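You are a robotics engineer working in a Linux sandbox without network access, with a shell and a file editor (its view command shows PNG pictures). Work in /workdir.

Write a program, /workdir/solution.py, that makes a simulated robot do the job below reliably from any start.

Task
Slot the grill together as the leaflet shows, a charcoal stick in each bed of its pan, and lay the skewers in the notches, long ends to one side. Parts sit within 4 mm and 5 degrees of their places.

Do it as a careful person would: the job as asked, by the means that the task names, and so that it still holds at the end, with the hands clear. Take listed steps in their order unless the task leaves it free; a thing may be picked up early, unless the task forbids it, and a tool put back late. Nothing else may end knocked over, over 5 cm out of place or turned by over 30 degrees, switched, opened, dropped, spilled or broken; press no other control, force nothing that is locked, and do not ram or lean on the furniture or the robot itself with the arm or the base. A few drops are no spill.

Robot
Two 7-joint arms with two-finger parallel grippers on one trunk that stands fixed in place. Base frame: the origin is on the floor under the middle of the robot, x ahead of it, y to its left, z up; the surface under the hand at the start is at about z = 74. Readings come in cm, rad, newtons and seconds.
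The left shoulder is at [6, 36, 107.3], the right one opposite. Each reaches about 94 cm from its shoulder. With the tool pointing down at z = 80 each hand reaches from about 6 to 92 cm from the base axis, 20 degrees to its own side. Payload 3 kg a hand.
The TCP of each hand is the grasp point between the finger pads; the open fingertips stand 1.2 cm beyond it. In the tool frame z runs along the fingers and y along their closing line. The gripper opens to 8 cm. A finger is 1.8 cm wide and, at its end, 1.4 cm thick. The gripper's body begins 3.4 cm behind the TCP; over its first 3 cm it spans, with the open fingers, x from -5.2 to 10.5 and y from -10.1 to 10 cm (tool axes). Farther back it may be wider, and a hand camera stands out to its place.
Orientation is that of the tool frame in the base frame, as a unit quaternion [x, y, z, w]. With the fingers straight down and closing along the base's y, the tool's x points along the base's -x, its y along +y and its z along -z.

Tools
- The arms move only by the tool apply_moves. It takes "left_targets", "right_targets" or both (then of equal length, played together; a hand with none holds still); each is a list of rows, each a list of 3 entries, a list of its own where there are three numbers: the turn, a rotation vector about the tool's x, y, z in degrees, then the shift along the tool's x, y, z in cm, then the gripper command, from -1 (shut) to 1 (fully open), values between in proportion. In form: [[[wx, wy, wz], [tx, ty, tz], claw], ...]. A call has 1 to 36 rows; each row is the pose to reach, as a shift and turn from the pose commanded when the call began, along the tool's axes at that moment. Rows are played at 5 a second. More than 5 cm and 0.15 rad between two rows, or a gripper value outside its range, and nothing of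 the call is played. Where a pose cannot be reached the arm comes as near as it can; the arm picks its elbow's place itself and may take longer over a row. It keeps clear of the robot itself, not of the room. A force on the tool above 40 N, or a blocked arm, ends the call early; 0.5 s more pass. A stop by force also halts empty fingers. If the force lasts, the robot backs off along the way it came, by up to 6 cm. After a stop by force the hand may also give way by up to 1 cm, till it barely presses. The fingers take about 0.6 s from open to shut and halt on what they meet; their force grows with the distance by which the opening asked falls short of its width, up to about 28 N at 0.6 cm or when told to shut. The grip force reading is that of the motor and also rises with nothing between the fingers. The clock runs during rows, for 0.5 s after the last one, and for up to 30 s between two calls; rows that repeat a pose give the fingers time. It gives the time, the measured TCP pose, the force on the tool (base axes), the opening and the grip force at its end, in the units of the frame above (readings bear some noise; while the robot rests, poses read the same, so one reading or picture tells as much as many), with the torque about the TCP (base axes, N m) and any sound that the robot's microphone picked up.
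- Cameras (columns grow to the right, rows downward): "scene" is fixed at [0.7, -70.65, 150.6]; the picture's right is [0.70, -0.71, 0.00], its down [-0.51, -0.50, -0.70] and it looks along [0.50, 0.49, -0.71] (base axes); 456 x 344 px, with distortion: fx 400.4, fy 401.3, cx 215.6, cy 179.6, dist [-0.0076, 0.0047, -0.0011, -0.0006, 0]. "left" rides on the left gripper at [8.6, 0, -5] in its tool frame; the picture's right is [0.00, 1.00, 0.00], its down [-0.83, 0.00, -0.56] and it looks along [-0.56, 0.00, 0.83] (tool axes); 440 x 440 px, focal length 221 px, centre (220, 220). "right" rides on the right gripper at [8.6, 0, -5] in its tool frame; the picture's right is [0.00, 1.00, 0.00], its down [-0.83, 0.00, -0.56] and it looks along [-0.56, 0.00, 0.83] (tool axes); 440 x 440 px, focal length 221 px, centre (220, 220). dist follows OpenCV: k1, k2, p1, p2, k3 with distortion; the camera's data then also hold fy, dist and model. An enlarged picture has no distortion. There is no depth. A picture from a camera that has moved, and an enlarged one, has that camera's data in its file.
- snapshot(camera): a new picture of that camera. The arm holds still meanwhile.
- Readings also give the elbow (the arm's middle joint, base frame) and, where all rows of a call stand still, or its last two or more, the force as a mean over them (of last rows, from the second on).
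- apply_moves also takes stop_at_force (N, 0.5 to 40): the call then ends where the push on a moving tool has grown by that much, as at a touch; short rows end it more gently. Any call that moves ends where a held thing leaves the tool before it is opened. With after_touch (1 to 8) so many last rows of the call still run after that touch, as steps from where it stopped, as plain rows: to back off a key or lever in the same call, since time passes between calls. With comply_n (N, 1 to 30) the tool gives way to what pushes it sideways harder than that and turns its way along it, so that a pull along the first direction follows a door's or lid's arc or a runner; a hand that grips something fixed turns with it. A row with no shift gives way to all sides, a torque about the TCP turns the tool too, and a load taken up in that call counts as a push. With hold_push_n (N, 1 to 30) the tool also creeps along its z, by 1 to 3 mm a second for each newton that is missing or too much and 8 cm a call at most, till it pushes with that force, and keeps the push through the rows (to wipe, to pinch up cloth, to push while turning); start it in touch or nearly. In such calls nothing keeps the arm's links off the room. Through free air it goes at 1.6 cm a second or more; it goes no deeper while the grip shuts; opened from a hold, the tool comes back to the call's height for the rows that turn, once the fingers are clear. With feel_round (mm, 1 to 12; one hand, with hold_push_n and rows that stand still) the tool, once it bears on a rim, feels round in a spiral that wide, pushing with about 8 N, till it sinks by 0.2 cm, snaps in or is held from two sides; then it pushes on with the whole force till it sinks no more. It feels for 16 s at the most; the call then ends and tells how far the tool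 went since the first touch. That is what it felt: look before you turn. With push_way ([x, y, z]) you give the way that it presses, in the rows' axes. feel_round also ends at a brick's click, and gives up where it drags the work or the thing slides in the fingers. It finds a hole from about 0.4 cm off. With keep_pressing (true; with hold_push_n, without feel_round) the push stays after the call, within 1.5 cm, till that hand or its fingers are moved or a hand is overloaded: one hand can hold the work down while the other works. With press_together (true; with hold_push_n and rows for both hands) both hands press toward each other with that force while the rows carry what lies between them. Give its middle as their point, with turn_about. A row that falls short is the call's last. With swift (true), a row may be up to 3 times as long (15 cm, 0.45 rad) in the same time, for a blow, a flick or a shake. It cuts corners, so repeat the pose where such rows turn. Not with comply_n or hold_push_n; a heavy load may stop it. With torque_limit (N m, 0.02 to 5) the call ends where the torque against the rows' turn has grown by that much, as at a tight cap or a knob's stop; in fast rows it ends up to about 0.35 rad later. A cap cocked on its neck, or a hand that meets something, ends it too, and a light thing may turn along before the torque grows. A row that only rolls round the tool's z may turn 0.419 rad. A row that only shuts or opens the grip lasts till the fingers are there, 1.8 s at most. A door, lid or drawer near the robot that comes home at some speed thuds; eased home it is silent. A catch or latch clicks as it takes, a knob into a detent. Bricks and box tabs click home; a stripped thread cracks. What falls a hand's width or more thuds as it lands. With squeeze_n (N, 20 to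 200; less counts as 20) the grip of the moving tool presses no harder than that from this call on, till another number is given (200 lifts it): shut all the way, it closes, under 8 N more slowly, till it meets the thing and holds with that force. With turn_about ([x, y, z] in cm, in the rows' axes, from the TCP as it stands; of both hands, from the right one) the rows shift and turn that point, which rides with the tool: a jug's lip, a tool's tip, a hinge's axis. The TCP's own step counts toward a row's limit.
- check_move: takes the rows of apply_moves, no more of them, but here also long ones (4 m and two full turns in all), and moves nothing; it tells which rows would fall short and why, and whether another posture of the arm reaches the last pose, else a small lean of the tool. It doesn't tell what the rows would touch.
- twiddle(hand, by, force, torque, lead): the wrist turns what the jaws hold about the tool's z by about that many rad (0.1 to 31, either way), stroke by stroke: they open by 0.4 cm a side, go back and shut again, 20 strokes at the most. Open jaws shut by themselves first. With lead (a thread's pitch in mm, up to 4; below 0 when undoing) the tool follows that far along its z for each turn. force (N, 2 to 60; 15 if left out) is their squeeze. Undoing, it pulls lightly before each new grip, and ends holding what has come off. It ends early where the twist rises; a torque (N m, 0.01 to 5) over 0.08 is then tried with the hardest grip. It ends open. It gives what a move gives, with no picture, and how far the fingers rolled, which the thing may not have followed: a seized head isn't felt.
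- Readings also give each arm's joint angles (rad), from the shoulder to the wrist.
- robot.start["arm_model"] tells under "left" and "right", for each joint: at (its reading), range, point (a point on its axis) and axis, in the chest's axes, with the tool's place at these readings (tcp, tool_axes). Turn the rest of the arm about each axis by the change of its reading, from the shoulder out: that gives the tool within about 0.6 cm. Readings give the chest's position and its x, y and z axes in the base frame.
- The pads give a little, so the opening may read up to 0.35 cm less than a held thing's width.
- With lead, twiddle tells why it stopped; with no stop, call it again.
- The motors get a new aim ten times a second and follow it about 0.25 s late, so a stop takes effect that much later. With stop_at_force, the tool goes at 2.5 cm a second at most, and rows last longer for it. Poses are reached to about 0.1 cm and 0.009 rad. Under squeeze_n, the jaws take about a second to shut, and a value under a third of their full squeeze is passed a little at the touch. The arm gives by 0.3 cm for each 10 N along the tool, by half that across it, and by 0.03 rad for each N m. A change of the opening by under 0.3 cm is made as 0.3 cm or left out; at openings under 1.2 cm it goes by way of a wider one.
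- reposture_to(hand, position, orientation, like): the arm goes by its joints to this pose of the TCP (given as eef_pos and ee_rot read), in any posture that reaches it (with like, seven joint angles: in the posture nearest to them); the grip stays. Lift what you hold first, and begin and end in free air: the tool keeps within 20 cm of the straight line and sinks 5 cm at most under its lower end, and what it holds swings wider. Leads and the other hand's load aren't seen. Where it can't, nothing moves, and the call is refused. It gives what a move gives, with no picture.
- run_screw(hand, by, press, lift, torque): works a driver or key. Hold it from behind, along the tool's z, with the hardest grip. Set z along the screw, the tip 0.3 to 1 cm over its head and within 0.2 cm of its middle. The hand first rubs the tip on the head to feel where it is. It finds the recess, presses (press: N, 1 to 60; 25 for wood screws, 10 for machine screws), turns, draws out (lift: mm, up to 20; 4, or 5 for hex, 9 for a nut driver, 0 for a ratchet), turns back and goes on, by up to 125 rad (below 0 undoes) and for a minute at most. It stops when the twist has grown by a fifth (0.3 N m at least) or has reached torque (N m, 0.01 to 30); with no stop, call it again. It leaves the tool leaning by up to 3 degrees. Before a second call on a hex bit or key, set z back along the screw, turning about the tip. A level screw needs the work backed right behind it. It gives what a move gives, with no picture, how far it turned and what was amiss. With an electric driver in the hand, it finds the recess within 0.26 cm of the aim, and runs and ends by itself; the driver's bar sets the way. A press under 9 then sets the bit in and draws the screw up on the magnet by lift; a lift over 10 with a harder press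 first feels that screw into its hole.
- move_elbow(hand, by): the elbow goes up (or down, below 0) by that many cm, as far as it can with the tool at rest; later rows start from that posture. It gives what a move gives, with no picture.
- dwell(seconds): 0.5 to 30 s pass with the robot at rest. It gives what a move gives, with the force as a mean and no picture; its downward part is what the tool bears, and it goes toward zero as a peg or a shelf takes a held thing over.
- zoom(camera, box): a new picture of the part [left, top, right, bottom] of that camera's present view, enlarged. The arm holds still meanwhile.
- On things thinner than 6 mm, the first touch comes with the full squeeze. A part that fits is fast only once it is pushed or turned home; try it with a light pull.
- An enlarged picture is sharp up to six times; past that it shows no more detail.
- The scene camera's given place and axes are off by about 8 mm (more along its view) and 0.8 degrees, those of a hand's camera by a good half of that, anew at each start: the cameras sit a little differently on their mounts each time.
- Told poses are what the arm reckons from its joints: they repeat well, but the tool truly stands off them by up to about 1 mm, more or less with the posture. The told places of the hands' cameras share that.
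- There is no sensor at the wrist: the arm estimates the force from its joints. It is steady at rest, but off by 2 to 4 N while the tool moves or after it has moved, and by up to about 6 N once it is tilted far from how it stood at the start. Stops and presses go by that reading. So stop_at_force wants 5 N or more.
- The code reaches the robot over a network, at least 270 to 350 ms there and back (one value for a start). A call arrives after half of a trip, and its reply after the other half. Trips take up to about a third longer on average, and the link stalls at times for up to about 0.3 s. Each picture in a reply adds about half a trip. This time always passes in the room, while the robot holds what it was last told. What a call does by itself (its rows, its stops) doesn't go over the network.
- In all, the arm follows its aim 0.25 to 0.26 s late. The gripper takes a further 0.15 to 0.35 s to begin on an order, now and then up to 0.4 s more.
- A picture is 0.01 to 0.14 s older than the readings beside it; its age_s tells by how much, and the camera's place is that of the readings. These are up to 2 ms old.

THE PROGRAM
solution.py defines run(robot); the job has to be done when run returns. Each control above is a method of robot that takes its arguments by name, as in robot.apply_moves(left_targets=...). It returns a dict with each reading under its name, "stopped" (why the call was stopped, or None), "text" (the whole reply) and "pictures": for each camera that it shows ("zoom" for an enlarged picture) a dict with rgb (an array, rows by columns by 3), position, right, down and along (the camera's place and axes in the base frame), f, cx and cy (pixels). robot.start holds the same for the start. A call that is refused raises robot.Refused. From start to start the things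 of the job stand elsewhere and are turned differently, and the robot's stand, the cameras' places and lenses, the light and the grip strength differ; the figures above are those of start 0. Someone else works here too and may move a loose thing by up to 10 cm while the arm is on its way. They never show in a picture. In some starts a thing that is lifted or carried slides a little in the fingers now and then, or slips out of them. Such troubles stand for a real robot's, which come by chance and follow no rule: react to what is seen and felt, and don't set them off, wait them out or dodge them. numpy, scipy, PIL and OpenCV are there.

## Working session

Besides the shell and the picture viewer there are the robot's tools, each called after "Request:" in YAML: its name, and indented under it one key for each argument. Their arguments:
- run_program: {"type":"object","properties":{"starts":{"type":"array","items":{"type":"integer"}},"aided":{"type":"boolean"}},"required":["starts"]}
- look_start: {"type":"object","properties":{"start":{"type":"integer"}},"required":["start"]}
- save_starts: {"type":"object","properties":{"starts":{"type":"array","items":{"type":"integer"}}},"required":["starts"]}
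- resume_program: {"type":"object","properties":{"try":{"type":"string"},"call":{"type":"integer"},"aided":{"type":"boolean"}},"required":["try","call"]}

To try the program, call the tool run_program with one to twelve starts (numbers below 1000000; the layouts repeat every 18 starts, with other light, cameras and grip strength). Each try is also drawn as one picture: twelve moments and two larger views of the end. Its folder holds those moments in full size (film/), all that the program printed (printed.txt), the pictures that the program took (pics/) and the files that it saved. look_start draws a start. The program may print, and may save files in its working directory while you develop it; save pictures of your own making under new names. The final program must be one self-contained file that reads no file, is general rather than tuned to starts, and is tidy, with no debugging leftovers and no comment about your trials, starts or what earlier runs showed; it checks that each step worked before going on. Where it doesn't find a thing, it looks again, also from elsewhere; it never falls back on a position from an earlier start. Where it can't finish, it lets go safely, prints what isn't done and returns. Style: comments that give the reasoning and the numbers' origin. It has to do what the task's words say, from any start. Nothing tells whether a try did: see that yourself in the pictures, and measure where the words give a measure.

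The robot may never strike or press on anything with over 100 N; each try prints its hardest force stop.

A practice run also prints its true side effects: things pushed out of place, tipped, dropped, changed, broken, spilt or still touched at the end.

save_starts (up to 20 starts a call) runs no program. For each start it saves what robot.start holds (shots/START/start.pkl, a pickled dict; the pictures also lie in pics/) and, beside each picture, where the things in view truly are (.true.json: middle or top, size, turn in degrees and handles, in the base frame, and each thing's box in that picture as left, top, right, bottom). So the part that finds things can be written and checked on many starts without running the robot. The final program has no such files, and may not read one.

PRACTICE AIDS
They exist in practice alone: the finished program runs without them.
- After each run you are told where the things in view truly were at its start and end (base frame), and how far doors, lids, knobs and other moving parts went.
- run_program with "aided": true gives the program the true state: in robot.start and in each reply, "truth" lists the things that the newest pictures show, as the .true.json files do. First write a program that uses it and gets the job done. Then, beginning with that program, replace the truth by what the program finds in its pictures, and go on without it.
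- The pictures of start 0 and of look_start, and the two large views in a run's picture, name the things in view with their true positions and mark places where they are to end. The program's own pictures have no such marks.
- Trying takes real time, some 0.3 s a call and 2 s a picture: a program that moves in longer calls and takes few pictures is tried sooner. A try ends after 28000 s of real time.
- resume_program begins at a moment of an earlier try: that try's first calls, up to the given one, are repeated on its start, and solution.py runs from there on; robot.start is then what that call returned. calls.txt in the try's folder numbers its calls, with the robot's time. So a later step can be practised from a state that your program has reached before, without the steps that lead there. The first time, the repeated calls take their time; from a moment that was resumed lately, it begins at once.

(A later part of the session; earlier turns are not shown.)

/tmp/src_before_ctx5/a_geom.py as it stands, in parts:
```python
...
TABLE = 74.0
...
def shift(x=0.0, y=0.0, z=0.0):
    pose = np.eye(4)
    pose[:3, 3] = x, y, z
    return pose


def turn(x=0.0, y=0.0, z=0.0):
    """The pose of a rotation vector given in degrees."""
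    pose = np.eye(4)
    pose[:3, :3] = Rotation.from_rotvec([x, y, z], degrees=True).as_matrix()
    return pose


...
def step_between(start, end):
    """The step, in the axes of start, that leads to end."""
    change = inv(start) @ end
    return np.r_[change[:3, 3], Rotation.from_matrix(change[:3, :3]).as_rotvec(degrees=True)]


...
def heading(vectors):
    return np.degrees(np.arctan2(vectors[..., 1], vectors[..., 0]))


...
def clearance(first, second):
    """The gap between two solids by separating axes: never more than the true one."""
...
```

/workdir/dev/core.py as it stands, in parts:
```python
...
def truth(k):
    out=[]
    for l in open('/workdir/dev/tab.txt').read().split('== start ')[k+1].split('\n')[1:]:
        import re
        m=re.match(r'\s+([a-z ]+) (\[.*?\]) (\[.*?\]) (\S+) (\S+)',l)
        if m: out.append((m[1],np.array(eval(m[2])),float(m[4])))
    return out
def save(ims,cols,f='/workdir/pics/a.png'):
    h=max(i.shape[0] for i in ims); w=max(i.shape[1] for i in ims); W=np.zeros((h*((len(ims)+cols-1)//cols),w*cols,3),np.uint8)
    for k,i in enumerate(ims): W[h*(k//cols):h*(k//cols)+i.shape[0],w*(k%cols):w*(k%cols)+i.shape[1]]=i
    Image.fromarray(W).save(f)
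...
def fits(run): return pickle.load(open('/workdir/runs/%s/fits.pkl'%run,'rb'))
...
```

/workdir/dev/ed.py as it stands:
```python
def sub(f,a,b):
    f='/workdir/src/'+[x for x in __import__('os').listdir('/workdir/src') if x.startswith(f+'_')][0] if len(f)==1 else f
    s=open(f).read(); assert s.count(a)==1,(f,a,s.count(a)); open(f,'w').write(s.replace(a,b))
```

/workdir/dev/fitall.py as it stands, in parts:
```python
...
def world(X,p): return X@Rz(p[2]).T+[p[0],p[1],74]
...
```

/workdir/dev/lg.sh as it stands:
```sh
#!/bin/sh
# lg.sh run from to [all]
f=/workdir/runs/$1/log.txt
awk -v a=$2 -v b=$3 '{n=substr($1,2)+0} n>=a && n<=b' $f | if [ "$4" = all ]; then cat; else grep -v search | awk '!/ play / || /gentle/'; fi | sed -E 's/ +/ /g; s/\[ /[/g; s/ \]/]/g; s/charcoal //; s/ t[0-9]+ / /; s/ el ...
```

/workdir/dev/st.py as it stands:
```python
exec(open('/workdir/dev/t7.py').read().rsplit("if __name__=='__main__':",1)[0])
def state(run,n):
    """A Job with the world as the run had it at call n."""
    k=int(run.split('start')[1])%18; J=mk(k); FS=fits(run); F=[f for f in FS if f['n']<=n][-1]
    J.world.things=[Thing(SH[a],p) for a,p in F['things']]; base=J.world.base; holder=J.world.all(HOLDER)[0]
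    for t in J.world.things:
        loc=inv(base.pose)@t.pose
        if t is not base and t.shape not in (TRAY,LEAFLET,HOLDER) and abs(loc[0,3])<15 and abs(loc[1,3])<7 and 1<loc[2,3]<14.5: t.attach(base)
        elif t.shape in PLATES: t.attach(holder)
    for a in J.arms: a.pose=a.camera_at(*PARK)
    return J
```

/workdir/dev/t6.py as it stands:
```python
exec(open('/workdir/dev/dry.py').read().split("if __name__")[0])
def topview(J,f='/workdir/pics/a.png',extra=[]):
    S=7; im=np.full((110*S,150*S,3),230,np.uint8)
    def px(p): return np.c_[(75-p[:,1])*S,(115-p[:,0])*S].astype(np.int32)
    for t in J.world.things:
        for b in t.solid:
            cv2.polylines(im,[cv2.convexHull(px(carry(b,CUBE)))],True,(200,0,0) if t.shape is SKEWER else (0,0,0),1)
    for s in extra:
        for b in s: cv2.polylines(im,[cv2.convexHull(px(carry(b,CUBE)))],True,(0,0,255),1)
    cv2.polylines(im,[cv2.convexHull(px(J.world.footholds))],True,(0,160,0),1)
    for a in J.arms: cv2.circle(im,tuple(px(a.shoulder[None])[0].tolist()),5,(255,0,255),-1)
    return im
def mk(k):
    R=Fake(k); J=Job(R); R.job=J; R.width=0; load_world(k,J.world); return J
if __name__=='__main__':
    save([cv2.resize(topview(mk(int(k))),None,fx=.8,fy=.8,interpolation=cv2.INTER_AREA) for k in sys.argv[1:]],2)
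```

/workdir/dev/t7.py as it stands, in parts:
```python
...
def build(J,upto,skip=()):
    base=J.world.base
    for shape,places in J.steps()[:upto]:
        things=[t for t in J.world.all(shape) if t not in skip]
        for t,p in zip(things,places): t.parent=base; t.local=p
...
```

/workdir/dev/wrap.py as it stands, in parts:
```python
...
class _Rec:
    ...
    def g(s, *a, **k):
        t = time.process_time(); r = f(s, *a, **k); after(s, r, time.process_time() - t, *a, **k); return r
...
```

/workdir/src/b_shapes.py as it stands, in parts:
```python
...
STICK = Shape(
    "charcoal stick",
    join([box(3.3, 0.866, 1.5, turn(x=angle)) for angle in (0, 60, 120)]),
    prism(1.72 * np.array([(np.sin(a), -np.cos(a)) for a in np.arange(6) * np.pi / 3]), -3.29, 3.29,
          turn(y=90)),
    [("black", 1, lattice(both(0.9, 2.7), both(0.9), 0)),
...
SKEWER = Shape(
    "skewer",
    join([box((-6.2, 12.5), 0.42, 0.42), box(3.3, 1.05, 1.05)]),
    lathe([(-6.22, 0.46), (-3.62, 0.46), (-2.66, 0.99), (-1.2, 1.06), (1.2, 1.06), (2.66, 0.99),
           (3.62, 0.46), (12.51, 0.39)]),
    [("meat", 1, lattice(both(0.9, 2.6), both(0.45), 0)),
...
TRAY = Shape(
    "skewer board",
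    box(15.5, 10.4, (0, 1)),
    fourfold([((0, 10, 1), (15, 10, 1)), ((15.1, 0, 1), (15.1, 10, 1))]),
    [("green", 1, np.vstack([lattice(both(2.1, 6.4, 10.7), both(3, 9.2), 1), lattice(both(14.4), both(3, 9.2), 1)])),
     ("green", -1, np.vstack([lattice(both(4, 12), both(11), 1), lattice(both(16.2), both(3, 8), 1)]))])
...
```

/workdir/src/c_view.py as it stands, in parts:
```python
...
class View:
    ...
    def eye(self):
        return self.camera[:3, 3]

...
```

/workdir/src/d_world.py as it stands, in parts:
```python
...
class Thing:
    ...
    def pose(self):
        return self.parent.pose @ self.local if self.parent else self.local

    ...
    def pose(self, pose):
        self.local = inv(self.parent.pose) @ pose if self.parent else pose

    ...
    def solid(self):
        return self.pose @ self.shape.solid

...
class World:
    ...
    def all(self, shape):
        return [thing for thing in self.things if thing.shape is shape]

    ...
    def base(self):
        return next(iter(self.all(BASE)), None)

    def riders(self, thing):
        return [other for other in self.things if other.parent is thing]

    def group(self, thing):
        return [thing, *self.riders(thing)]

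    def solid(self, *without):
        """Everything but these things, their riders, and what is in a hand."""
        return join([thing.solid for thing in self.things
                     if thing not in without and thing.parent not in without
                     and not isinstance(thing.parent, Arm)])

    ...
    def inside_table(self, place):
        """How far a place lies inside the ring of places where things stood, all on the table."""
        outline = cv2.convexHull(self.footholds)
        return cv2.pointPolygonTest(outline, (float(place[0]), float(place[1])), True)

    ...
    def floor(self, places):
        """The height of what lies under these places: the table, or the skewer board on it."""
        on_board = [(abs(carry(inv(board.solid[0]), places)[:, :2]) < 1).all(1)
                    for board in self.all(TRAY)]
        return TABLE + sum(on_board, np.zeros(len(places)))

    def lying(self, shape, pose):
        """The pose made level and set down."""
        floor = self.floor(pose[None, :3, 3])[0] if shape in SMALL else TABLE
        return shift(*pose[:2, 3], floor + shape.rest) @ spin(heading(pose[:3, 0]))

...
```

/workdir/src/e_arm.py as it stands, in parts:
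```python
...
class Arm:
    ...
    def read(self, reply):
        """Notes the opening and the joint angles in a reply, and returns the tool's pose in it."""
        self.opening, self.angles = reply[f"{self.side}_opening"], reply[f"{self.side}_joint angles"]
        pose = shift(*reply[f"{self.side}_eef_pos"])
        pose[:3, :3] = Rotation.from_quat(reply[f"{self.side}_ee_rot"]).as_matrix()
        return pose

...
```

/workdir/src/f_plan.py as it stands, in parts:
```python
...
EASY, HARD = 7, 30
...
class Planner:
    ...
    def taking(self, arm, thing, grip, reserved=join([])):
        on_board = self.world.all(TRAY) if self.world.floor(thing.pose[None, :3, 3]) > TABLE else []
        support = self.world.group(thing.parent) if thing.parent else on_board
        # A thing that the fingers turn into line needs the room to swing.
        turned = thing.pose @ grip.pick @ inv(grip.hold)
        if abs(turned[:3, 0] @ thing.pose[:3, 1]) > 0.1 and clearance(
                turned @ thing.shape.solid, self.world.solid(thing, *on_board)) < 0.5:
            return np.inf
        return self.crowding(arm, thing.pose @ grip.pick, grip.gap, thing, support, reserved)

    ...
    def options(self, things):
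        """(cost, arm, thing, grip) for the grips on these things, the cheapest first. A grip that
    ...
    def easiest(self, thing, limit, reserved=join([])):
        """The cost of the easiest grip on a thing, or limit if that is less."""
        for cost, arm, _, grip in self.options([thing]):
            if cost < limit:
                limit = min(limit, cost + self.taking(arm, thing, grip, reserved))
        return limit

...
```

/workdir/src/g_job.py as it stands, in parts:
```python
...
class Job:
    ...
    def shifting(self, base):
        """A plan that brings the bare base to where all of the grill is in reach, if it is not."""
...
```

```bash
cd /workdir; grep -n "TROUBLE\|PLAN" runs/026_start39/log.txt | tail -22 | cut -c1-190; ls runs/026_start39 runs/026_start39/film | head -40
```

```text
162:#108 t273 PLAN left charcoal stick cost 0.1 from [81.44 19.06 75.5 ] y54.0 to [62.79 -4.53 82.37] y-0.2 grip [ 0.    0.   -0.62  0.    0.    0.  ] 0.9s
186:#129 t321 PLAN right charcoal stick cost 0.1 from [43.21 25.02 75.49] y-155.7 to [62.84  0.87 82.37] y179.6 grip [ 0.    0.   -0.62  0.    0.    0.  ] 1.0s
211:#152 t377 PLAN left charcoal stick cost 0.2 from [64.79 55.89 75.5 ] y104.3 to [62.83  6.39 82.38] y-0.7 grip [ 0.    0.   -0.62  0.    0.    0.  ] 0.7s
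237:#176 t434 PLAN left charcoal stick cost 0.5 from [78.03  6.06 75.5 ] y-119.5 to [62.95 11.95 82.35] y179.6 grip [   0.      0.     -0.62   -0.     -0.   -180.  ] 0.9s
259:#196 t473 PLAN left side plate cost 0.1 from [58.25 36.97 74.79] y-15.3 to [67.34  3.55 80.57] y-91.1 grip [ 0.   0.  -5.4  0.   0.   0. ] 0.9s
286:#218 t526 PLAN left side plate cost 0.1 from [59.3  40.81 74.74] y-15.3 to [58.35  3.78 80.58] y-90.5 grip [ 0.   0.  -5.4  0.   0.   0. ] 0.8s
314:#240 t586 PLAN right skewer cost 0.8 from [ 64.53 -23.48  76.11] y-87.3 to [62.93 13.99 87.59] y179.2 grip [-6.3  0.  -0.5  0.   0.   0. ] 0.2s
336:#260 t639 PLAN right skewer cost 0.7 from [ 60.24 -23.63  76.12] y-87.3 to [62.79 10.54 87.6 ] y179.3 grip [-6.3  0.  -0.5  0.   0.   0. ] 0.2s
351:#273 t673 TROUBLE the fingers missed the skewer
385:#292 t720 PLAN right skewer cost 1.1 from [ 51.64 -24.06  76.1 ] y-87.2 to [62.87 10.62 87.61] y179.3 grip [-6.3  0.  -0.5  0.   0.   0. ] 0.2s
406:#311 t776 PLAN right skewer cost 0.3 from [ 55.93 -23.86  76.1 ] y-87.2 to [62.72  7.16 87.6 ] y179.3 grip [-6.3  0.  -0.5  0.   0.   0. ] 0.1s
430:#333 t832 PLAN right skewer cost 3.0 from [ 73.14 -23.11  76.07] y-87.2 to [62.7   3.75 87.59] y179.3 grip [-6.3  -0.07 -0.5  -8.    0.    0.  ] 0.2s
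452:#353 t886 PLAN right skewer cost 4.2 from [ 65.36 -23.55  76.08] y-83.6 to [62.65  0.34 87.6 ] y179.3 grip [-6.3  0.  -0.7  0.   0.   0. ] 0.4s
458:#358 t903 PLAN right skewer cost 7.1 from [ 42.4  -31.67  75.05] y79.9 to [45.   -9.   75.05] y-150.0 grip [   5.1    0.    -0.5   -0.    -0.  -180. ] 7.9s
472:#369 t932 TROUBLE the skewer slipped out of the fingers
511:#389 t981 PLAN right skewer cost 4.3 from [ 69.14 -23.24  76.07] y-87.2 to [62.75  0.41 87.62] y179.3 grip [-6.3  0.  -0.7  0.   0.   0. ] 0.7s
532:#408 t1037 PLAN right skewer cost 1.0 from [ 65.66 -23.54  76.08] y-83.4 to [62.61 -3.07 87.56] y179.3 grip [-7.5  0.  -0.5  0.   0.   0. ] 0.1s
554:#428 t1089 TROUBLE there is no way to get a skewer to its place
577:#445 t1141 TROUBLE there is no way to get a skewer to its place
624:#481 t1249 TROUBLE there is no way to get a skewer to its place
670:#517 t1367 TROUBLE there is no way to get a skewer to its place
716:#553 t1485 TROUBLE there is no way to get a skewer to its place
runs/026_start39:
calls.txt
film
film.png
fits.pkl
log.txt
pics
printed.txt
rec.pkl
solution.py

runs/026_start39/film:
00_0s.png
01_42s.png
02_120s.png
03_178s.png
04_260s.png
05_374s.png
06_464s.png
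07_639s.png
08_877s.png
09_1083s.png
10_1278s.png
11_1486s.png
```

```bash
cd /workdir; dev/lg.sh 026_start39 352 372 all; grep -n "skewer" runs/026_start39/log.txt | tail -12 | cut -c1-170
```

```text
#352 play r 5 [56.4 3.82 96.3] y-0.7 off 0.04 0.2 op 1.55 F [-0.6, -1.6, 0.5] 
#353 fit skewer 1 [62.78 3.79 87.62] y179.6 step [-0.08 -0.05 0.03 0.03 0.04 0.33] sup 0.89 err [-0.07 -3.39 0.02]
#353 PLAN right skewer cost 4.2 from [65.36 -23.55 76.08] y-83.6 to [62.65 0.34 87.6] y179.3 grip [-6.3 0. -0.7 0. 0. 0.] 0.4s
#354 play r 27 [63.77 -12.49 94.21] y-132.1 off 0.22 0.1 op 1.55 F [1.2, -0.7, 0.7] 
#355 play r 27 [66.05 -29.71 92.] y96.4 off 0.08 0.4 op 1.55 F [-0.2, -1.1, 1.8] 
#356 play r 5 [66.05 -29.71 84.85] y96.4 off 0.05 0.4 op 1.55 F [-0.7, -0.8, 2.7] 
#357 fit skewer 1 [65.57 -23.6 76.07] y-83.3 step [0.07 0.2 0.02 0 0.09 0.29] sup 0.90 err [0.13 -0.03 -0.03]
#358 play r 3 [66.13 -29.61 87.] y96.1 off 0.17 0.1 op 1.55 F [0.8, -1.8, 1.1] 
#358 PLAN right skewer cost 7.1 from [42.4 -31.67 75.05] y79.9 to [45. -9. 75.05] y-150.0 grip [5.1 0. -0.5 0 0 -180.] 7.9s
#359 play r 4 [66.05 -29.68 92.] y96.1 off 0.07 0.0 op 2.56 F [0.5, -1.4, 2.0] 
#360 play r 11 [41.51 -36.7 92.] y79.9 off 0.13 0.5 op 2.56 F [1.5, -0.2, 1.0] 
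#361 play r 5 [41.51 -36.7 83.55] y79.9 off 0.10 0.5 op 2.56 F [-0.4, 0.4, 2.2] 
#362 fit skewer 1 [42.28 -31.83 75.06] y79.2 step [-0.17 0.09 0.01 0 -0.5 -0.7] sup 0.87 err [0.07 -0.03 -0.11]
#363 play r 3 [41.31 -36.91 83.73] y79.2 off 0.11 0.3 op 2.56 F [-1.6, -0.2, 1.1] 
#364 play r 16 [41.32 -36.87 78.51] y79.2 off 0.13 0.3 op 2.56 F [-0.1, -0.9, 1.7]
#365 fit skewer 1 [42.28 -31.83 75.07] y79.3 step [-0.01 -0.01 0.02 0. -0.86 0.05] sup 0.67 err [0.07 -0.04 -0.09]
#365 fit skewer 1 [42.28 -31.86 75.08] y79.3 step [-0.03 0 0.03 0. -1.6 0.1] sup 0.67 err [0.06 -0.06 -0.03]
#366 play r 3 [41.33 -36.9 78.55] y79.3 off 0.16 0.4 op 2.56 F [-0.6, -0.4, 3.3] 
#367 play r 10 [41.33 -36.85 75.49] y79.3 off 0.03 0.2 op 2.56 F [1.2, -1.1, 2.2]
#368 play r 2 [41.33 -36.85 75.49] y79.3 off 0.01 0.2 op 0.77 F [1.2, -1.1, 2.2] 
#369 REPLY stopped in row 4 (right hand): the held thing left the tool; the commanded pose is now the measured one []
#369 play r 4 [41.33 -36.85 78.49] y79.3 off 0.06 0.2 op 0.07 F [0.2, -2.3, 0.8] 
#369 TROUBLE the skewer slipped out of the fingers
#370 play r 2 [41.33 -36.85 78.49] y79.3 off 0.04 0.2 op 0.07 F [0.0, -2.3, 0.6] 
#371 play r 3 [41.33 -36.85 80.49] y79.3 off 0.07 0.2 op 0.07 F [-0.1, -0.8, 0.9] 
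#372 play r 6 [41.33 -36.85 92.] y79.3 off 0.08 0.2 op 0.07 F [0.4, -1.0, 1.9] 
692:#533 t1428  fit skewer 8 [62.81 -3.   87.68] y179.6 step [-0.02 -0.01  0.02 -0.    0.05  0.14] sup 0.93 err [0.16 0.02 0.08]
706:#553 t1485  fit skewer board 18 [ 60.39 -26.68  74.04] y-177.2 step [ 0.01  0.02  0.04 -0.01  0.01 -0.  ] sup 0.92 
707:#553 t1485  fit skewer board 18 [ 60.4  -26.69  74.  ] y-177.2 step [ 0.01  0.02  0.   -0.    0.   -0.03] sup 0.91 
708:#553 t1485  fit skewer 18 [ 44.48 -31.93  75.09] y87.9 step [ 0.18 -0.29  0.04  0.01  0.23 -3.  ] sup 0.64 err [ 0.7   0.22 -0.03]
709:#553 t1485  fit skewer 18 [ 44.18 -32.11  75.05] y90.9 step [ 0.    0.01  0.    0.   -0.12  0.04] sup 0.75 err [ 0.23  0.04 -0.04]
710:#553 t1485  fit skewer 18 [62.98  7.19 87.57] y179.5 step [-0.05  0.08 -0.08 -0.03 -0.38 -0.1 ] sup 0.87 err [ 0.13  0.02 -0.01]
711:#553 t1485  fit skewer 18 [62.9  10.58 87.57] y179.5 step [-0.02  0.07 -0.08 -0.02 -0.49 -0.15] sup 0.91 err [ 0.15  0.01 -0.01]
712:#553 t1485  fit skewer 18 [62.92  3.78 87.59] y179.5 step [-0.06  0.09 -0.07 -0.03 -0.22 -0.13] sup 0.87 err [ 0.07 -3.39 -0.  ]
713:#553 t1485  fit skewer 18 [62.89 14.   87.57] y179.5 step [-0.06  0.05 -0.08 -0.01 -0.48 -0.06] sup 0.92 err [ 0.14  0.02 -0.01]
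714:#553 t1485  fit skewer 18 [62.93  0.41 87.65] y179.6 step [-0.02  0.07 -0.01 -0.03  0.18  0.04] sup 0.89 err [0.08 0.03 0.04]
715:#553 t1485  fit skewer 18 [62.84 -2.99 87.65] y179.6 step [-0.06 -0.01 -0.01 -0.01  0.08  0.17] sup 0.88 err [0.19 0.03 0.04]
716:#553 t1485 TROUBLE there is no way to get a skewer to its place
```

View /workdir/runs/026_start39/film.png

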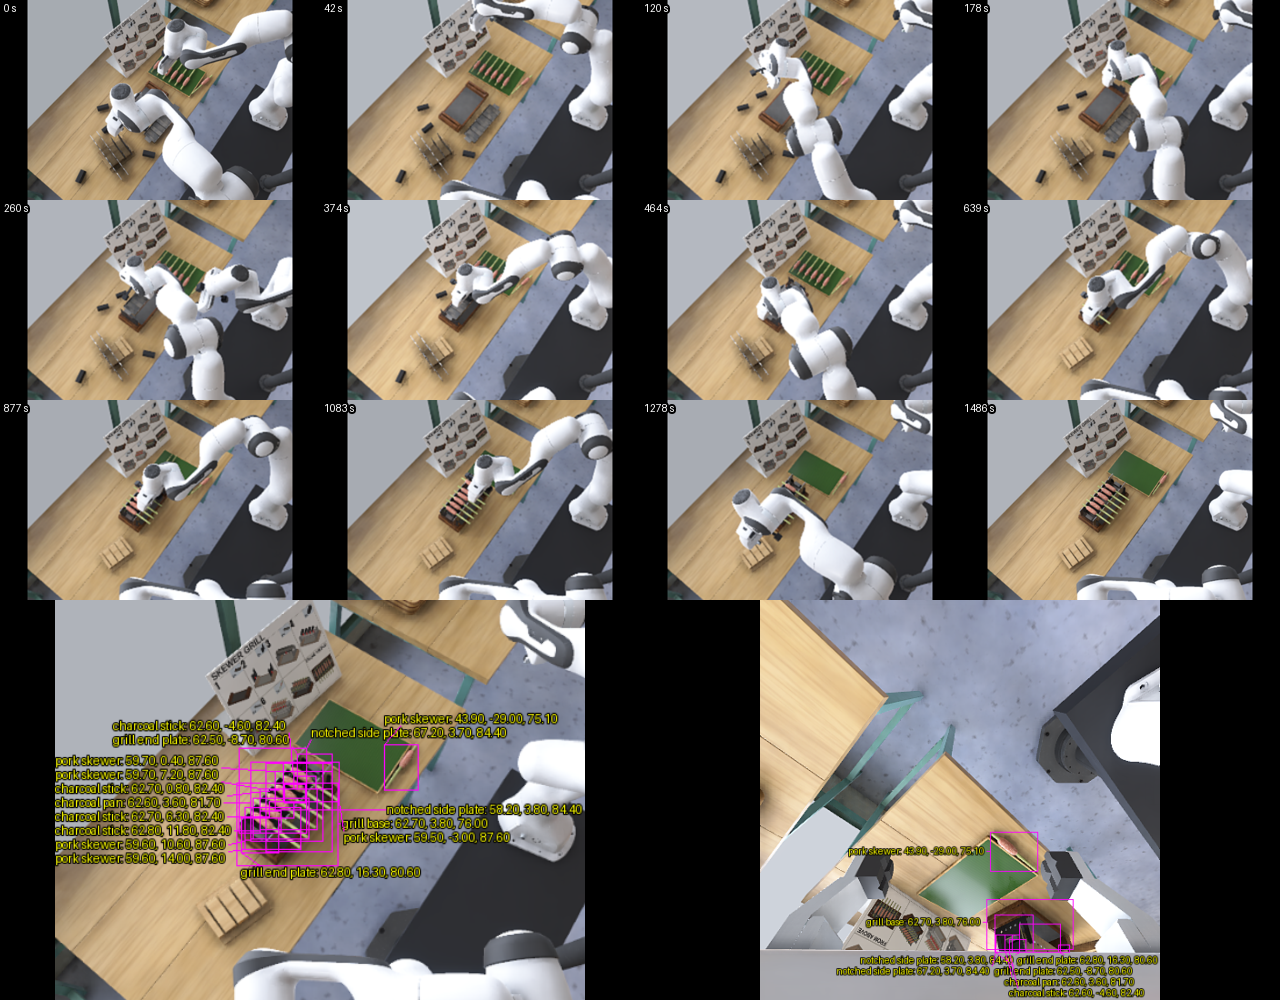

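```bash
cd /workdir; grep "search skewer" runs/026_start39/log.txt | cut -c1-130 | head -14; cat dev/dry.py; cat dev/t7.py | head -60
```

```text
#27 t53 search skewer board [ 60.44 -26.66  74.  ] y-177.5 up [ 0. -0.  1.] merit 1.70  1.9s
#27 t53 search skewer [ 42.41 -31.63  75.05] y79.9 up [-0. -0.  1.] merit 1.73 err [ 0.26  0.17 -0.15] 1.3s
#27 t53 search skewer [ 55.94 -23.84  76.12] y-87.2 up [-0.    0.01  1.  ] merit 1.83 err [0.19 0.12 0.04] 1.1s
#27 t53 search skewer [ 51.65 -24.09  76.12] y-87.2 up [-0.    0.01  1.  ] merit 1.83 err [0.2  0.07 0.05] 1.1s
#27 t53 search skewer [ 60.24 -23.63  76.12] y-87.3 up [-0.    0.01  1.  ] merit 1.77 err [0.18 0.13 0.06] 1.2s
#27 t53 search skewer [ 73.14 -23.16  76.09] y-87.3 up [-0.    0.01  1.  ] merit 1.51 err [4.48 0.19 0.03] 1.4s
#27 t53 search skewer [ 64.53 -23.48  76.11] y-87.3 up [-0.    0.01  1.  ] merit 1.69 err [0.18 0.07 0.04] 1.4s
#27 t53 search skewer [ 68.83 -23.29  76.1 ] y-87.3 up [-0.    0.01  1.  ] merit 1.65 err [0.18 0.07 0.03] 1.2s
#292 t720 search skewer [ 65.36 -23.55  76.08] y-83.6 up [-0.    0.01  1.  ] merit 1.71 err [0.21 0.02 0.02] 0.9s
#389 t981 search skewer [ 44.22 -31.97  75.05] y91.1 up [ 0. -0.  1.] merit 1.68 err [ 0.26  0.18 -0.05] 0.8s
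#389 t981 search skewer [ 65.66 -23.54  76.08] y-83.4 up [-0.  0.  1.] merit 1.70 err [ 0.22  0.03 -0.01] 1.2s
import sys
exec(open('/workdir/dev/core.py').read())
SH={s.name:s for s in (BASE,END_PLATE,SIDE_PLATE,PAN,STICK,SKEWER,HOLDER,TRAY,LEAFLET)}
class Fake:
    class Refused(Exception): pass
    def __init__(s,k):
        s.start=pickle.load(open(f'/workdir/shots/{k}/start.pkl','rb')); s.st=dict(s.start); s.P={}; s.n=0; s.rows=0; s.job=None
        for h in ('left','right'):
            T=shift(*s.st[h+'_eef_pos']); T[:3,:3]=Rotation.from_quat(s.st[h+'_ee_rot']).as_matrix(); s.P[h]=T
    def apply_moves(s,stop_at_force=None,squeeze_n=None,**kw):
        (key,rows),=kw.items(); h=key[:-8]; assert len(rows)<=36,len(rows); s.n+=1; s.rows+=len(rows)
        prev=s.P[h]; arm=s.job.arms[h=='right']
        for w,t,c in rows:
            T=s.P[h]@steps_to_poses(list(t)+list(w)); assert close(prev,T,5,8.59),step_between(prev,T); prev=T; assert -1<=c<=1
            sp=norm(arm.joints(T)[0]-arm.shoulder)
            if not 21.3<sp<71.9: print('   SPAN',h,sp,T[:3,3])
        s.P[h]=T; s.st[h+'_eef_pos']=list(T[:3,3]); s.st[h+'_ee_rot']=list(Rotation.from_matrix(T[:3,:3]).as_quat())
        s.st[h+'_opening']=max(4*(c+1),s.width if c==-1 else 0); return dict(s.st)
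def load_world(k,W):
    L=pickle.load(open(f'/workdir/dev/w{k}.pkl','rb')); holder=None
    if k==11:
        L=[e for e in L if not(e[0]=='charcoal stick')]+[(s.name,p) for s,p in true_things(k) if s is STICK]
    for n,p in L:
        t=Thing(SH[n],p); W.things.append(t)
        if n==HOLDER.name: holder=t
        if SH[n] in PLATES: t.attach(holder)
        W.footholds=np.vstack([W.footholds,carry(p,t.shape.corners*(t.shape is not SKEWER))[:,:2]],dtype=np.float32)
def dry(k,verbose,mod=None):
    R=Fake(k); J=Job(R); R.job=J; R.width=0; load_world(k,J.world)
    if mod: mod(J)
    J.survey=lambda *a,**k:[J.park(a) for a in J.arms]; J.look=lambda *a,**k:None; J.watch=lambda *a:None; J.world.measure=lambda *a:None
    J.find_grill=J.find_load=lambda *a:None
    np_=J.next_plan; out=[]
    def nxt():
        t=time.time(); r=np_()
        if r:
            R.width=r.grip.width; seat=on_grill(r.target@r.grip.hold)
            out.append('%s%s%s%.0f'%(r.arm.side[0].upper(),{'base':'B','end plate':'e','side plate':'s','pan':'p','charcoal stick':'c','skewer':'k'}[r.thing.shape.name],'' if seat else '>',r.cost))
            if verbose or not seat: print('  ',out[-1],r.thing.pose[:2,3],'%.0f'%heading(r.thing.pose[:3,0]),'->',r.target[:2,3],'%.0f'%heading(r.target[:3,0]),'at',r.grip.pick[:3,3],'axis',r.grip.pick[:3,2],'%.1fs'%(time.time()-t))
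        return r
    J.next_plan=nxt; t=time.time(); J.work(); J.finish()
    print(k,' '.join(out),'calls',R.n,'rows',R.rows,'%.0fs'%(time.time()-t),flush=True)
if __name__=='__main__':
    for k in map(int,sys.argv[2:]): dry(k,sys.argv[1]=='v')
exec(open('/workdir/dev/t6.py').read().split("if __name__=='__main__':\n    save")[0])
def build(J,upto,skip=()):
    base=J.world.base
    for shape,places in J.steps()[:upto]:
        things=[t for t in J.world.all(shape) if t not in skip]
        for t,p in zip(things,places): t.parent=base; t.local=p
def feas(J,t):
    out=[]
    for arm in J.arms:
        for g in GRIPS[t.shape]:
            p=t.pose@g.pick; s=arm.strain(p)+arm.strain(p@STAND_OFF)
            if np.isfinite(s): out.append((arm.side,round(g.cost,1),round(float(s),1),round(float(J.planner.taking(arm,t,g)),1),g))
    return out
if __name__=='__main__':
    J=mk(0); t=min(J.world.all(SKEWER),key=lambda t:t.pose[0,3]); build(J,5,[t]); print(t.pose[:3,3],heading(t.pose[:3,0]))
    F=feas(J,t); print(len(F),[f[:4] for f in sorted(F,key=lambda f:sum(f[1:4]))[:8]])
    print([ (s.name,len(p),len(th)) for s,p,th in J.state()])
    s,p,th=list(J.state())[-1]
    print(J.planner.plan([t],J.targets(s,p)) is not None, J.planner.detour(t,J.targets(s,p),J.grill_to_come(s)) is not None)
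    J=mk(15)
    for t in J.world.all(STICK):
        F=feas(J,t); print(t.pose[:3,3],heading(t.pose[:3,0]),len(F),[f[:4] for f in sorted(F,key=lambda f:sum(f[1:4]))[:4]])
    build(J,2)
    for t in J.world.all(STICK):
        F=feas(J,t); print(t.pose[:3,3],heading(t.pose[:3,0]),len(F),[f[:4] for f in sorted(F,key=lambda f:sum(f[1:4]))[:4]])
```

```bash
cd /workdir; cat dev/t6.py | head -30; cat dev/ed.py; cat dev/build.sh; grep -h "put back\|side effects" -A3 runs/026_start39/printed.txt | head; tail -5 runs/026_start39/printed.txt | cut -c1-300; python - <<'E'
exec(open('/workdir/dev/core.py').read())
for k in (3,6): 
    print(k,[(n.split()[-1],c[:2].round(0).tolist(),round(y)) for n,c,y in truth(k)])
E
```

```text
exec(open('/workdir/dev/dry.py').read().split("if __name__")[0])
def topview(J,f='/workdir/pics/a.png',extra=[]):
    S=7; im=np.full((110*S,150*S,3),230,np.uint8)
    def px(p): return np.c_[(75-p[:,1])*S,(115-p[:,0])*S].astype(np.int32)
    for t in J.world.things:
        for b in t.solid:
            cv2.polylines(im,[cv2.convexHull(px(carry(b,CUBE)))],True,(200,0,0) if t.shape is SKEWER else (0,0,0),1)
    for s in extra:
        for b in s: cv2.polylines(im,[cv2.convexHull(px(carry(b,CUBE)))],True,(0,0,255),1)
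    cv2.polylines(im,[cv2.convexHull(px(J.world.footholds))],True,(0,160,0),1)
    for a in J.arms: cv2.circle(im,tuple(px(a.shoulder[None])[0].tolist()),5,(255,0,255),-1)
    return im
def mk(k):
    R=Fake(k); J=Job(R); R.job=J; R.width=0; load_world(k,J.world); return J
if __name__=='__main__':
    save([cv2.resize(topview(mk(int(k))),None,fx=.8,fy=.8,interpolation=cv2.INTER_AREA) for k in sys.argv[1:]],2)
def sub(f,a,b):
    f='/workdir/src/'+[x for x in __import__('os').listdir('/workdir/src') if x.startswith(f+'_')][0] if len(f)==1 else f
    s=open(f).read(); assert s.count(a)==1,(f,a,s.count(a)); open(f,'w').write(s.replace(a,b))
#!/bin/sh
# build.sh [dev]
cd /workdir; cat src/[a-z]_*.py > solution.py
[ "$1" = dev ] && cat dev/wrap.py >> solution.py
python -m py_compile solution.py && wc -l solution.py
#481 Trouble: there is no way to get a skewer to its place.
#517 Trouble: there is no way to get a skewer to its place.
#553 Trouble: there is no way to get a skewer to its place.
Not done: 1 x skewer.
calls 553 time 1485 cpu 198
3 [('pan', [48.0, 6.0], -93), ('stick', [43.0, 25.0], -66), ('stick', [65.0, 56.0], -164), ('stick', [71.0, 27.0], 169), ('stick', [81.0, 19.0], 144), ('base', [63.0, 4.0], -91), ('plate', [56.0, 29.0], -105), ('plate', [57.0, 33.0], -105), ('plate', [58.0, 37.0], -15), ('plate', [59.0, 41.0], -15), ('skewer', [43.0, -29.0], 81), ('skewer', [52.0, -27.0], 3), ('skewer', [56.0, -27.0], 3), ('skewer', [60.0, -27.0], 3), ('skewer', [64.0, -27.0], 3), ('skewer', [69.0, -26.0], 3)]
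6 [('pan', [49.0, -14.0], -94), ('stick', [44.0, 10.0], 90), ('stick', [61.0, 32.0], -24), ('stick', [83.0, 4.0], -137), ('stick', [89.0, 25.0], -2), ('base', [75.0, -12.0], -179), ('plate', [62.0, 6.0], -92), ('plate', [62.0, 10.0], -92), ('plate', [62.0, 14.0], -2), ('plate', [62.0, 18.0], -2), ('skewer', [48.0, -52.0], 13), ('skewer', [52.0, -51.0], 13), ('skewer', [56.0, -50.0], 13), ('skewer', [61.0, -49.0], 13), ('skewer', [69.0, -47.0], 13), ('skewer', [70.0, -30.0], 67)]
```

```bash
cd /workdir; python - <<'E'
exec(open('/workdir/dev/ed.py').read())
sub('f','''        on_board = self.world.all(TRAY) if self.world.floor(thing.pose[None, :3, 3]) > TABLE else []
        support = self.world.group(thing.parent) if thing.parent else on_board
''','''        boards = self.world.all(TRAY)
        support = self.world.group(thing.parent) if thing.parent else boards
        on_board = boards if self.world.floor(thing.pose[None, :3, 3]) > TABLE else []
''')
E
cat > dev/mc.py <<'E'
exec(open('/workdir/dev/t7.py').read().rsplit("if __name__=='__main__':",1)[0])
def case(k,seed,far=10):
    """A world with one small thing moved, and the grill built up to its step."""
    rng=np.random.default_rng([k,seed]); J=mk(k); W=J.world
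    if J.shifting(W.base): W.base.pose=J.stands[0][0]; J.stands=None
    shape=[STICK,SKEWER][seed%2]; t=rng.choice(W.all(shape)); build(J,2 if shape is STICK else 4,[t]); p0=t.pose
    for _ in range(200):
        a=rng.uniform(0,6.3); d=rng.uniform(3,far); p=W.lying(shape,shift(d*np.cos(a),d*np.sin(a))@p0@turn(z=rng.uniform(-15,15)))
        if clearance(shift(z=.05)@p@shape.solid,W.solid(t))>0 and W.inside_table(p[:3,3])>-8: t.pose=p; return J,t
    return J,t
if __name__=='__main__':
    bad=[]; n=0
    for k in range(int(sys.argv[1]),18,2):
        for seed in range(int(sys.argv[2])):
            J,t=case(k,seed); c=J.planner.easiest(t,HARD); n+=1
            if c>=HARD:
                near=min((o for o in J.world.things if o is not t),key=lambda o:clearance(t.solid,o.solid))
                print(k,seed,t.shape.name,t.pose[:3,3].round(1),round(heading(t.pose[:3,0])),near.shape.name,'%.1f'%clearance(t.solid,near.solid),'reach',sum(np.isfinite(o[0]) for o in J.planner.options([t])),flush=True)
    print('of',n)
E
(timeout 550 python dev/mc.py 0 20 > /tmp/m0.txt & timeout 550 python dev/mc.py 1 20 > /tmp/m1.txt; wait); cat /tmp/m0.txt /tmp/m1.txt
```

```text
0 19 skewer [ 66.4 -42.   75. ] -97 skewer board 1.5 reach 1854
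6 14 charcoal stick [92.2 18.9 75.5] 97 base 5.0 reach 5
6 18 charcoal stick [50.9 11.5 75.5] 171 plate holder 0.3 reach 2362
10 15 skewer [ 77.9 -10.8  75. ] 89 base 5.0 reach 954
12 1 skewer [ 68.  -26.4  75. ] 83 skewer board 0.8 reach 1436
12 7 skewer [ 63.2 -25.   76. ] -86 skewer board 0.0 reach 1842
12 17 skewer [ 69.5 -26.7  75. ] 94 leaflet 0.2 reach 1733
14 5 skewer [ 70.8 -30.5  75. ] 83 leaflet 0.3 reach 1336
14 11 skewer [ 63.9 -27.3  75. ] -84 skewer 0.8 reach 1887
14 19 skewer [ 69.7 -29.6  75. ] 86 leaflet 1.7 reach 1430
16 12 charcoal stick [70.6 28.5 75.5] -36 side plate 0.9 reach 657
16 19 skewer [ 74.3 -31.4  75. ] -81 skewer board 0.3 reach 1885
of 180
1 8 charcoal stick [93.4  2.6 75.5] -141 base 5.0 reach 0
1 10 charcoal stick [88.4 10.5 75.5] -141 base 5.0 reach 102
1 11 skewer [ 78.1 -30.8  75. ] -89 leaflet 3.0 reach 1564
3 11 skewer [ 61.8 -26.3  76. ] -81 skewer board 0.1 reach 1969
5 5 skewer [ 57.5 -22.6  76. ] -93 skewer board -0.0 reach 1700
9 4 charcoal stick [76.4 24.2 75.5] 128 base 0.6 reach 563
11 11 skewer [ 51.2 -22.   76. ] -84 skewer board 0.1 reach 2117
13 1 skewer [ 77.6 -46.5  75. ] -83 leaflet 0.8 reach 1638
15 8 charcoal stick [94.1 52.7 75.5] -83 base 5.0 reach 0
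15 10 charcoal stick [87.1 13.1 75.5] 29 base 1.8 reach 300
15 14 charcoal stick [95.6 49.4 75.5] -83 base 5.0 reach 0
15 16 charcoal stick [92.1 26.5 75.5] 40 charcoal stick 2.7 reach 127
15 18 charcoal stick [96.6 14.  75.5] 35 base 5.0 reach 0
17 4 charcoal stick [86.8 11.7 75.5] 133 base 2.7 reach 208
17 13 skewer [ 79.3 -40.5  75. ] -88 leaflet 0.0 reach 1561
17 18 charcoal stick [69.9 19.2 75.5] 13 plate holder 0.0 reach 1374
of 180
```

```bash
cd /workdir; grep -n "TROUBLE" runs/026_start36/log.txt | cut -c1-120; grep "fit charcoal\|fit pan\|fit base" runs/026_start36/log.txt | awk '{n=substr($1,2)+0} n>=130 && n<=270' | sed -E 's/ +/ /g; s/\[ /[/g; s/ \]/]/g; s/charcoal //; s/ t[0-9]+ / /' | cut -c1-140 | tail -32
```

```text
312:#245 t624 TROUBLE the side plate slipped out of the fingers
436:#302 t804 TROUBLE there is no way to get a charcoal stick to its place
542:#342 t933 TROUBLE there is no way to get a charcoal stick to its place
641:#378 t1067 TROUBLE there is no way to get a charcoal stick to its place
740:#414 t1197 TROUBLE there is no way to get a charcoal stick to its place
839:#450 t1322 TROUBLE there is no way to get a charcoal stick to its place
#131 fit stick 1 [55.52 -23.36 82.27] y-178.8 step [0.01 -0. 0. -0. 0. 1.31] sup 0.77 err [0.02 0.04 -0.13]
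#131 fit stick 1 [55.52 -23.36 82.27] y-178.8 step [0.01 -0. 0. -0. 0. 1.33] sup 0.77 err [0.02 0.04 -0.13]
#135 fit stick 1 [76.84 0.37 75.49] y-131.7 step [0.02 0.01 -0.01 0. 0. 0.12] sup 1.00 err [-0.06 0.07 -0.01]
#138 fit stick 1 [76.89 0.38 75.49] y-131.8 step [-0.05 0.03 -0.01 0. 0. -0.03] sup 0.97 err [-0.01 0.08 -0.01]
#146 fit pan 1 [55.55 -15.16 80.37] y-90.3 step [0.15 -0. -0. -0.01 0.01 -0.13] sup 0.91 err [-0.05 0.04 -0.13]
#146 fit stick 1 [55.48 -17.72 86.68] y179.8 step [0.09 0. -0.06 0.02 -0.31 -0.12] sup 0.96 err [-0.02 0.08 -0.12]
#151 fit stick 1 [55.59 -17.91 82.27] y179.6 step [-0.05 -0.05 0. -0. -0. -0.11] sup 0.90 err [-0.01 0.09 -0.13]
#155 fit stick 1 [53.57 24.18 75.49] y-18.2 step [-0.02 0.06 -0.01 -0. -0. 0.01] sup 1.00 err [-0.03 0.08 -0.01]
#158 fit stick 1 [53.63 24.17 75.48] y-18.1 step [0.06 0.01 -0.02 -0. -0. 0.03] sup 0.89 err [0.03 0.07 -0.02]
#167 fit stick 1 [59.96 33.02 75.49] y-0.3 step [-0.04 0.02 -0.01 0. 0. -0.3] sup 1.00 err [-0.04 0.12 -0.01]
#171 fit stick 1 [59.94 32.96 75.49] y-0.3 step [-0.02 -0.06 -0.01 0. 0. -0.04] sup 1.00 err [-0.06 0.06 -0.01]
#174 fit stick 1 [59.96 32.95 75.49] y-0.3 step [0.02 -0.01 -0.01 -0. 0. 0.04] sup 0.96 err [-0.04 0.05 -0.01]
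#182 fit pan 1 [55.6 -15.17 80.37] y-90.3 step [0.02 0.06 0. -0. -0.01 0.02] sup 0.93 err [0. 0.03 -0.13]
#182 fit stick 1 [55.5 -12.35 86.75] y-0.1 step [-0.01 -0. -0.05 -0.01 -0.04 0.11] sup 0.99 err [0.1 0.05 -0.15]
#187 fit stick 1 [55.63 -12.38 82.28] y0.1 step [0.01 -0. -0. 0. -0. 0.38] sup 0.94 err [0.03 0.02 -0.12]
#194 fit stick 1 [32.09 13.58 75.51] y-78.5 step [-0.07 0.07 0.01 -0. -0. 0.19] sup 1.00 err [0.09 0.08 0.01]
#197 fit stick 1 [32.11 13.58 75.54] y-78.6 step [-0. 0.02 0.04 0. -0. -0.06] sup 0.64 err [0.11 0.08 0.04]
#197 fit stick 1 [32.11 13.58 75.54] y-78.6 step [-0. 0.02 0.04 0. -0. -0.07] sup 0.64 err [0.11 0.08 0.04]
#208 fit stick 1 [38.75 -11.9 75.51] y-120.3 step [0.04 -0.27 0.01 -0. 0. -0.31] sup 1.00 err [-0.05 0.1 0.01]
#214 fit stick 1 [38.78 -11.93 75.49] y-120.4 step [0.01 0.04 -0.01 -0. 0. -0.1] sup 1.00 err [-0.02 0.07 -0.01]
#217 fit stick 1 [38.78 -11.91 75.49] y-120.4 step [-0.02 -0.01 -0.01 0. 0. 0.] sup 0.95 err [-0.02 0.09 -0.01]
#224 fit pan 1 [55.59 -15.17 80.39] y-90.3 step [-0. -0.02 0.02 -0. -0. -0.05] sup 0.93 err [-0.01 0.03 -0.11]
#224 fit stick 1 [55.57 -6.85 86.68] y179.5 step [0.02 -0. -0.1 -0.01 -0.11 -0.01] sup 0.91 err [-0.03 0.05 -0.12]
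#229 fit stick 1 [55.72 -6.63 82.3] y179.9 step [-0.08 -0.19 0. -0. -0. 0.18] sup 0.91 err [0.02 0.07 -0.1]
#264 fit base 8 [55.44 -14.89 73.98] y-90.3 step [-0.21 -0.08 -0.02 -0.01 -0.01 -0.27] sup 0.81 err [-0.06 0.11 -0.02]
#264 fit stick 8 [54.99 -12.14 82.36] y-1.4 step [-0.55 0.02 -0. 1.1 0.39 -1.24] sup 0.76 err [-0.01 0.06 -0.04]
#264 fit stick 8 [54.96 -12.2 82.36] y-1.1 step [-0.58 -0.04 -0.01 5.85 0.15 -0.93] sup 0.86 err [-0.04 -0. -0.04]
#264 fit stick 8 [55.02 -6.06 82.48] y179.5 step [0.66 -0.34 0.1 1.04 0.59 -0.11] sup 0.74 err [-0.08 0.04 0.08]
#264 fit stick 8 [55.01 -6.06 82.48] y179.3 step [0.67 -0.35 0.11 2.34 1.11 -0.3] sup 0.78 err [-0.09 0.04 0.08]
#264 fit stick 8 [54.92 -17.39 82.36] y179.6 step [0.61 -0.31 -0. 0.44 -0.11 0.26] sup 0.86 err [-0.08 0.11 -0.04]
#264 fit stick 8 [55.29 -23.13 82.42] y-179.3 step [0.12 -0.17 0.06 -0.36 -0.18 -0.07] sup 0.64 err [-0.11 -0.03 0.02]
#264 fit stick 8 [55.31 -23.05 82.33] y-178.7 step [0.1 -0.25 -0.04 -5.73 0.84 0.56] sup 0.74 err [-0.09 0.05 -0.07]
```

```bash
cd /workdir; cat > /tmp/d.py <<'E'
exec(open('/workdir/dev/st.py').read())
J=state('026_start36',303); W=J.world
F=[f for f in fits('026_start36') if f['n']<=303][-1]
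for t in W.riders(W.base): print(t.shape.name,step_between(np.eye(4),t.local))
T={}
for t in F['truth']:
    if t['name'] in('charcoal pan','charcoal stick','grill base','grill end plate','notched side plate'): print(t['name'],t.get('middle'),{k:v for k,v in t.items() if k not in('name','middle','box','boxes','handles')})
print([(s.name,len(p),len(th)) for s,p,th in J.state()])
s,p,th=list(J.state())[2]
for t in th:
    o=J.planner.options([t]); r=[(round(c,1),round(float(J.planner.taking(a,t,g)),1),g.gap) for c,a,_,g in o if c<12]
    print(step_between(np.eye(4),t.local),len(r),[x for x in r if np.isfinite(x[1])][:5])
E
python /tmp/d.py 2>&1 | cut -c1-220
```

```text
end plate [12.5 -0.   1.6  0.  -0.  90. ]
end plate [-12.5  -0.    1.6  -0.    0.   90. ]
pan [ 0.06  0.06  6.48 -0.04  0.04 -0.24]
charcoal stick [-2.73  0.08  8.39  0.    0.07 90.14]
charcoal stick [ -8.82  -0.48   8.5    1.22  -0.36 -90.17]
charcoal stick [  2.86   0.05   8.38  -0.07   0.   -90.24]
charcoal stick [  8.41   0.02   8.38  -0.07   0.   -88.93]
grill base None {'centre': [55.5, -15.0, 76.0], 'size': [30.0, 15.0, 4.0], 'yaw': -90.0, 'tilt': 0, 'foot_top_z': [74.0, 78.0]}
grill end plate None {'centre': [55.6, -2.4, 80.6], 'size': [0.3, 12.0, 10.0], 'yaw': -90.0, 'tilt': 2, 'foot_top_z': [75.6, 85.6]}
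notched side plate None {'centre': [50.7, 16.1, 78.6], 'size': [29.0, 0.3, 7.6], 'yaw': 7.0, 'tilt': 0, 'foot_top_z': [74.8, 82.4]}
grill end plate None {'centre': [55.4, -27.5, 80.6], 'size': [0.3, 12.0, 10.0], 'yaw': -90.0, 'tilt': 0, 'foot_top_z': [75.6, 85.6]}
notched side plate None {'centre': [67.8, -16.5, 74.1], 'size': [29.0, 0.3, 7.6], 'yaw': -91.0, 'tilt': 90, 'foot_top_z': [74.0, 74.3]}
charcoal pan None {'centre': [55.4, -14.9, 81.7], 'size': [27.6, 8.0, 2.4], 'yaw': -90.0, 'tilt': 0, 'foot_top_z': [80.5, 82.9]}
charcoal stick None {'centre': [55.1, -6.1, 82.4], 'size': [3.5, 6.6, 3.0], 'yaw': -90.0, 'tilt': 0, 'foot_top_z': [80.9, 83.9]}
charcoal stick None {'centre': [55.4, -23.1, 82.4], 'size': [3.5, 6.6, 3.0], 'yaw': -89.0, 'tilt': 0, 'foot_top_z': [80.9, 83.9]}
charcoal stick None {'centre': [55.0, -12.2, 82.4], 'size': [3.5, 6.6, 3.0], 'yaw': -91.0, 'tilt': 0, 'foot_top_z': [80.9, 83.9]}
charcoal stick None {'centre': [55.3, -17.6, 82.4], 'size': [3.5, 6.6, 3.0], 'yaw': 89.0, 'tilt': 0, 'foot_top_z': [80.9, 83.9]}
[('end plate', 0, 0), ('pan', 0, 0), ('charcoal stick', 1, 1), ('side plate', 2, 1), ('skewer', 7, 7)]
[ -8.82  -0.48   8.5    1.22  -0.36 -90.17] 1693 []
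```

```bash
cd /workdir; cat > dev/mc2.py <<'E'
exec(open('/workdir/dev/mc.py').read().rsplit("if __name__=='__main__':",1)[0])
C=[tuple(map(int,l.split()[:2])) for f in('/tmp/m0.txt','/tmp/m1.txt') for l in open(f) if not l.startswith('of')]
ims=[]
for k,seed in C:
    J,t=case(k,seed); im=topview(J,extra=[t.solid]); p=t.pose[:3,3]; u,v=int((75-p[1])*7),int((115-p[0])*7)
    im=cv2.copyMakeBorder(im,200,200,200,200,cv2.BORDER_CONSTANT)[v+200-105:v+200+105,u+200-105:u+200+105].copy(); cv2.putText(im,'%d/%d'%(k,seed),(3,14),0,.5,(255,0,0),1); ims.append(im)
save(ims,7)
E
python dev/mc2.py
```

```text
(no output)
```

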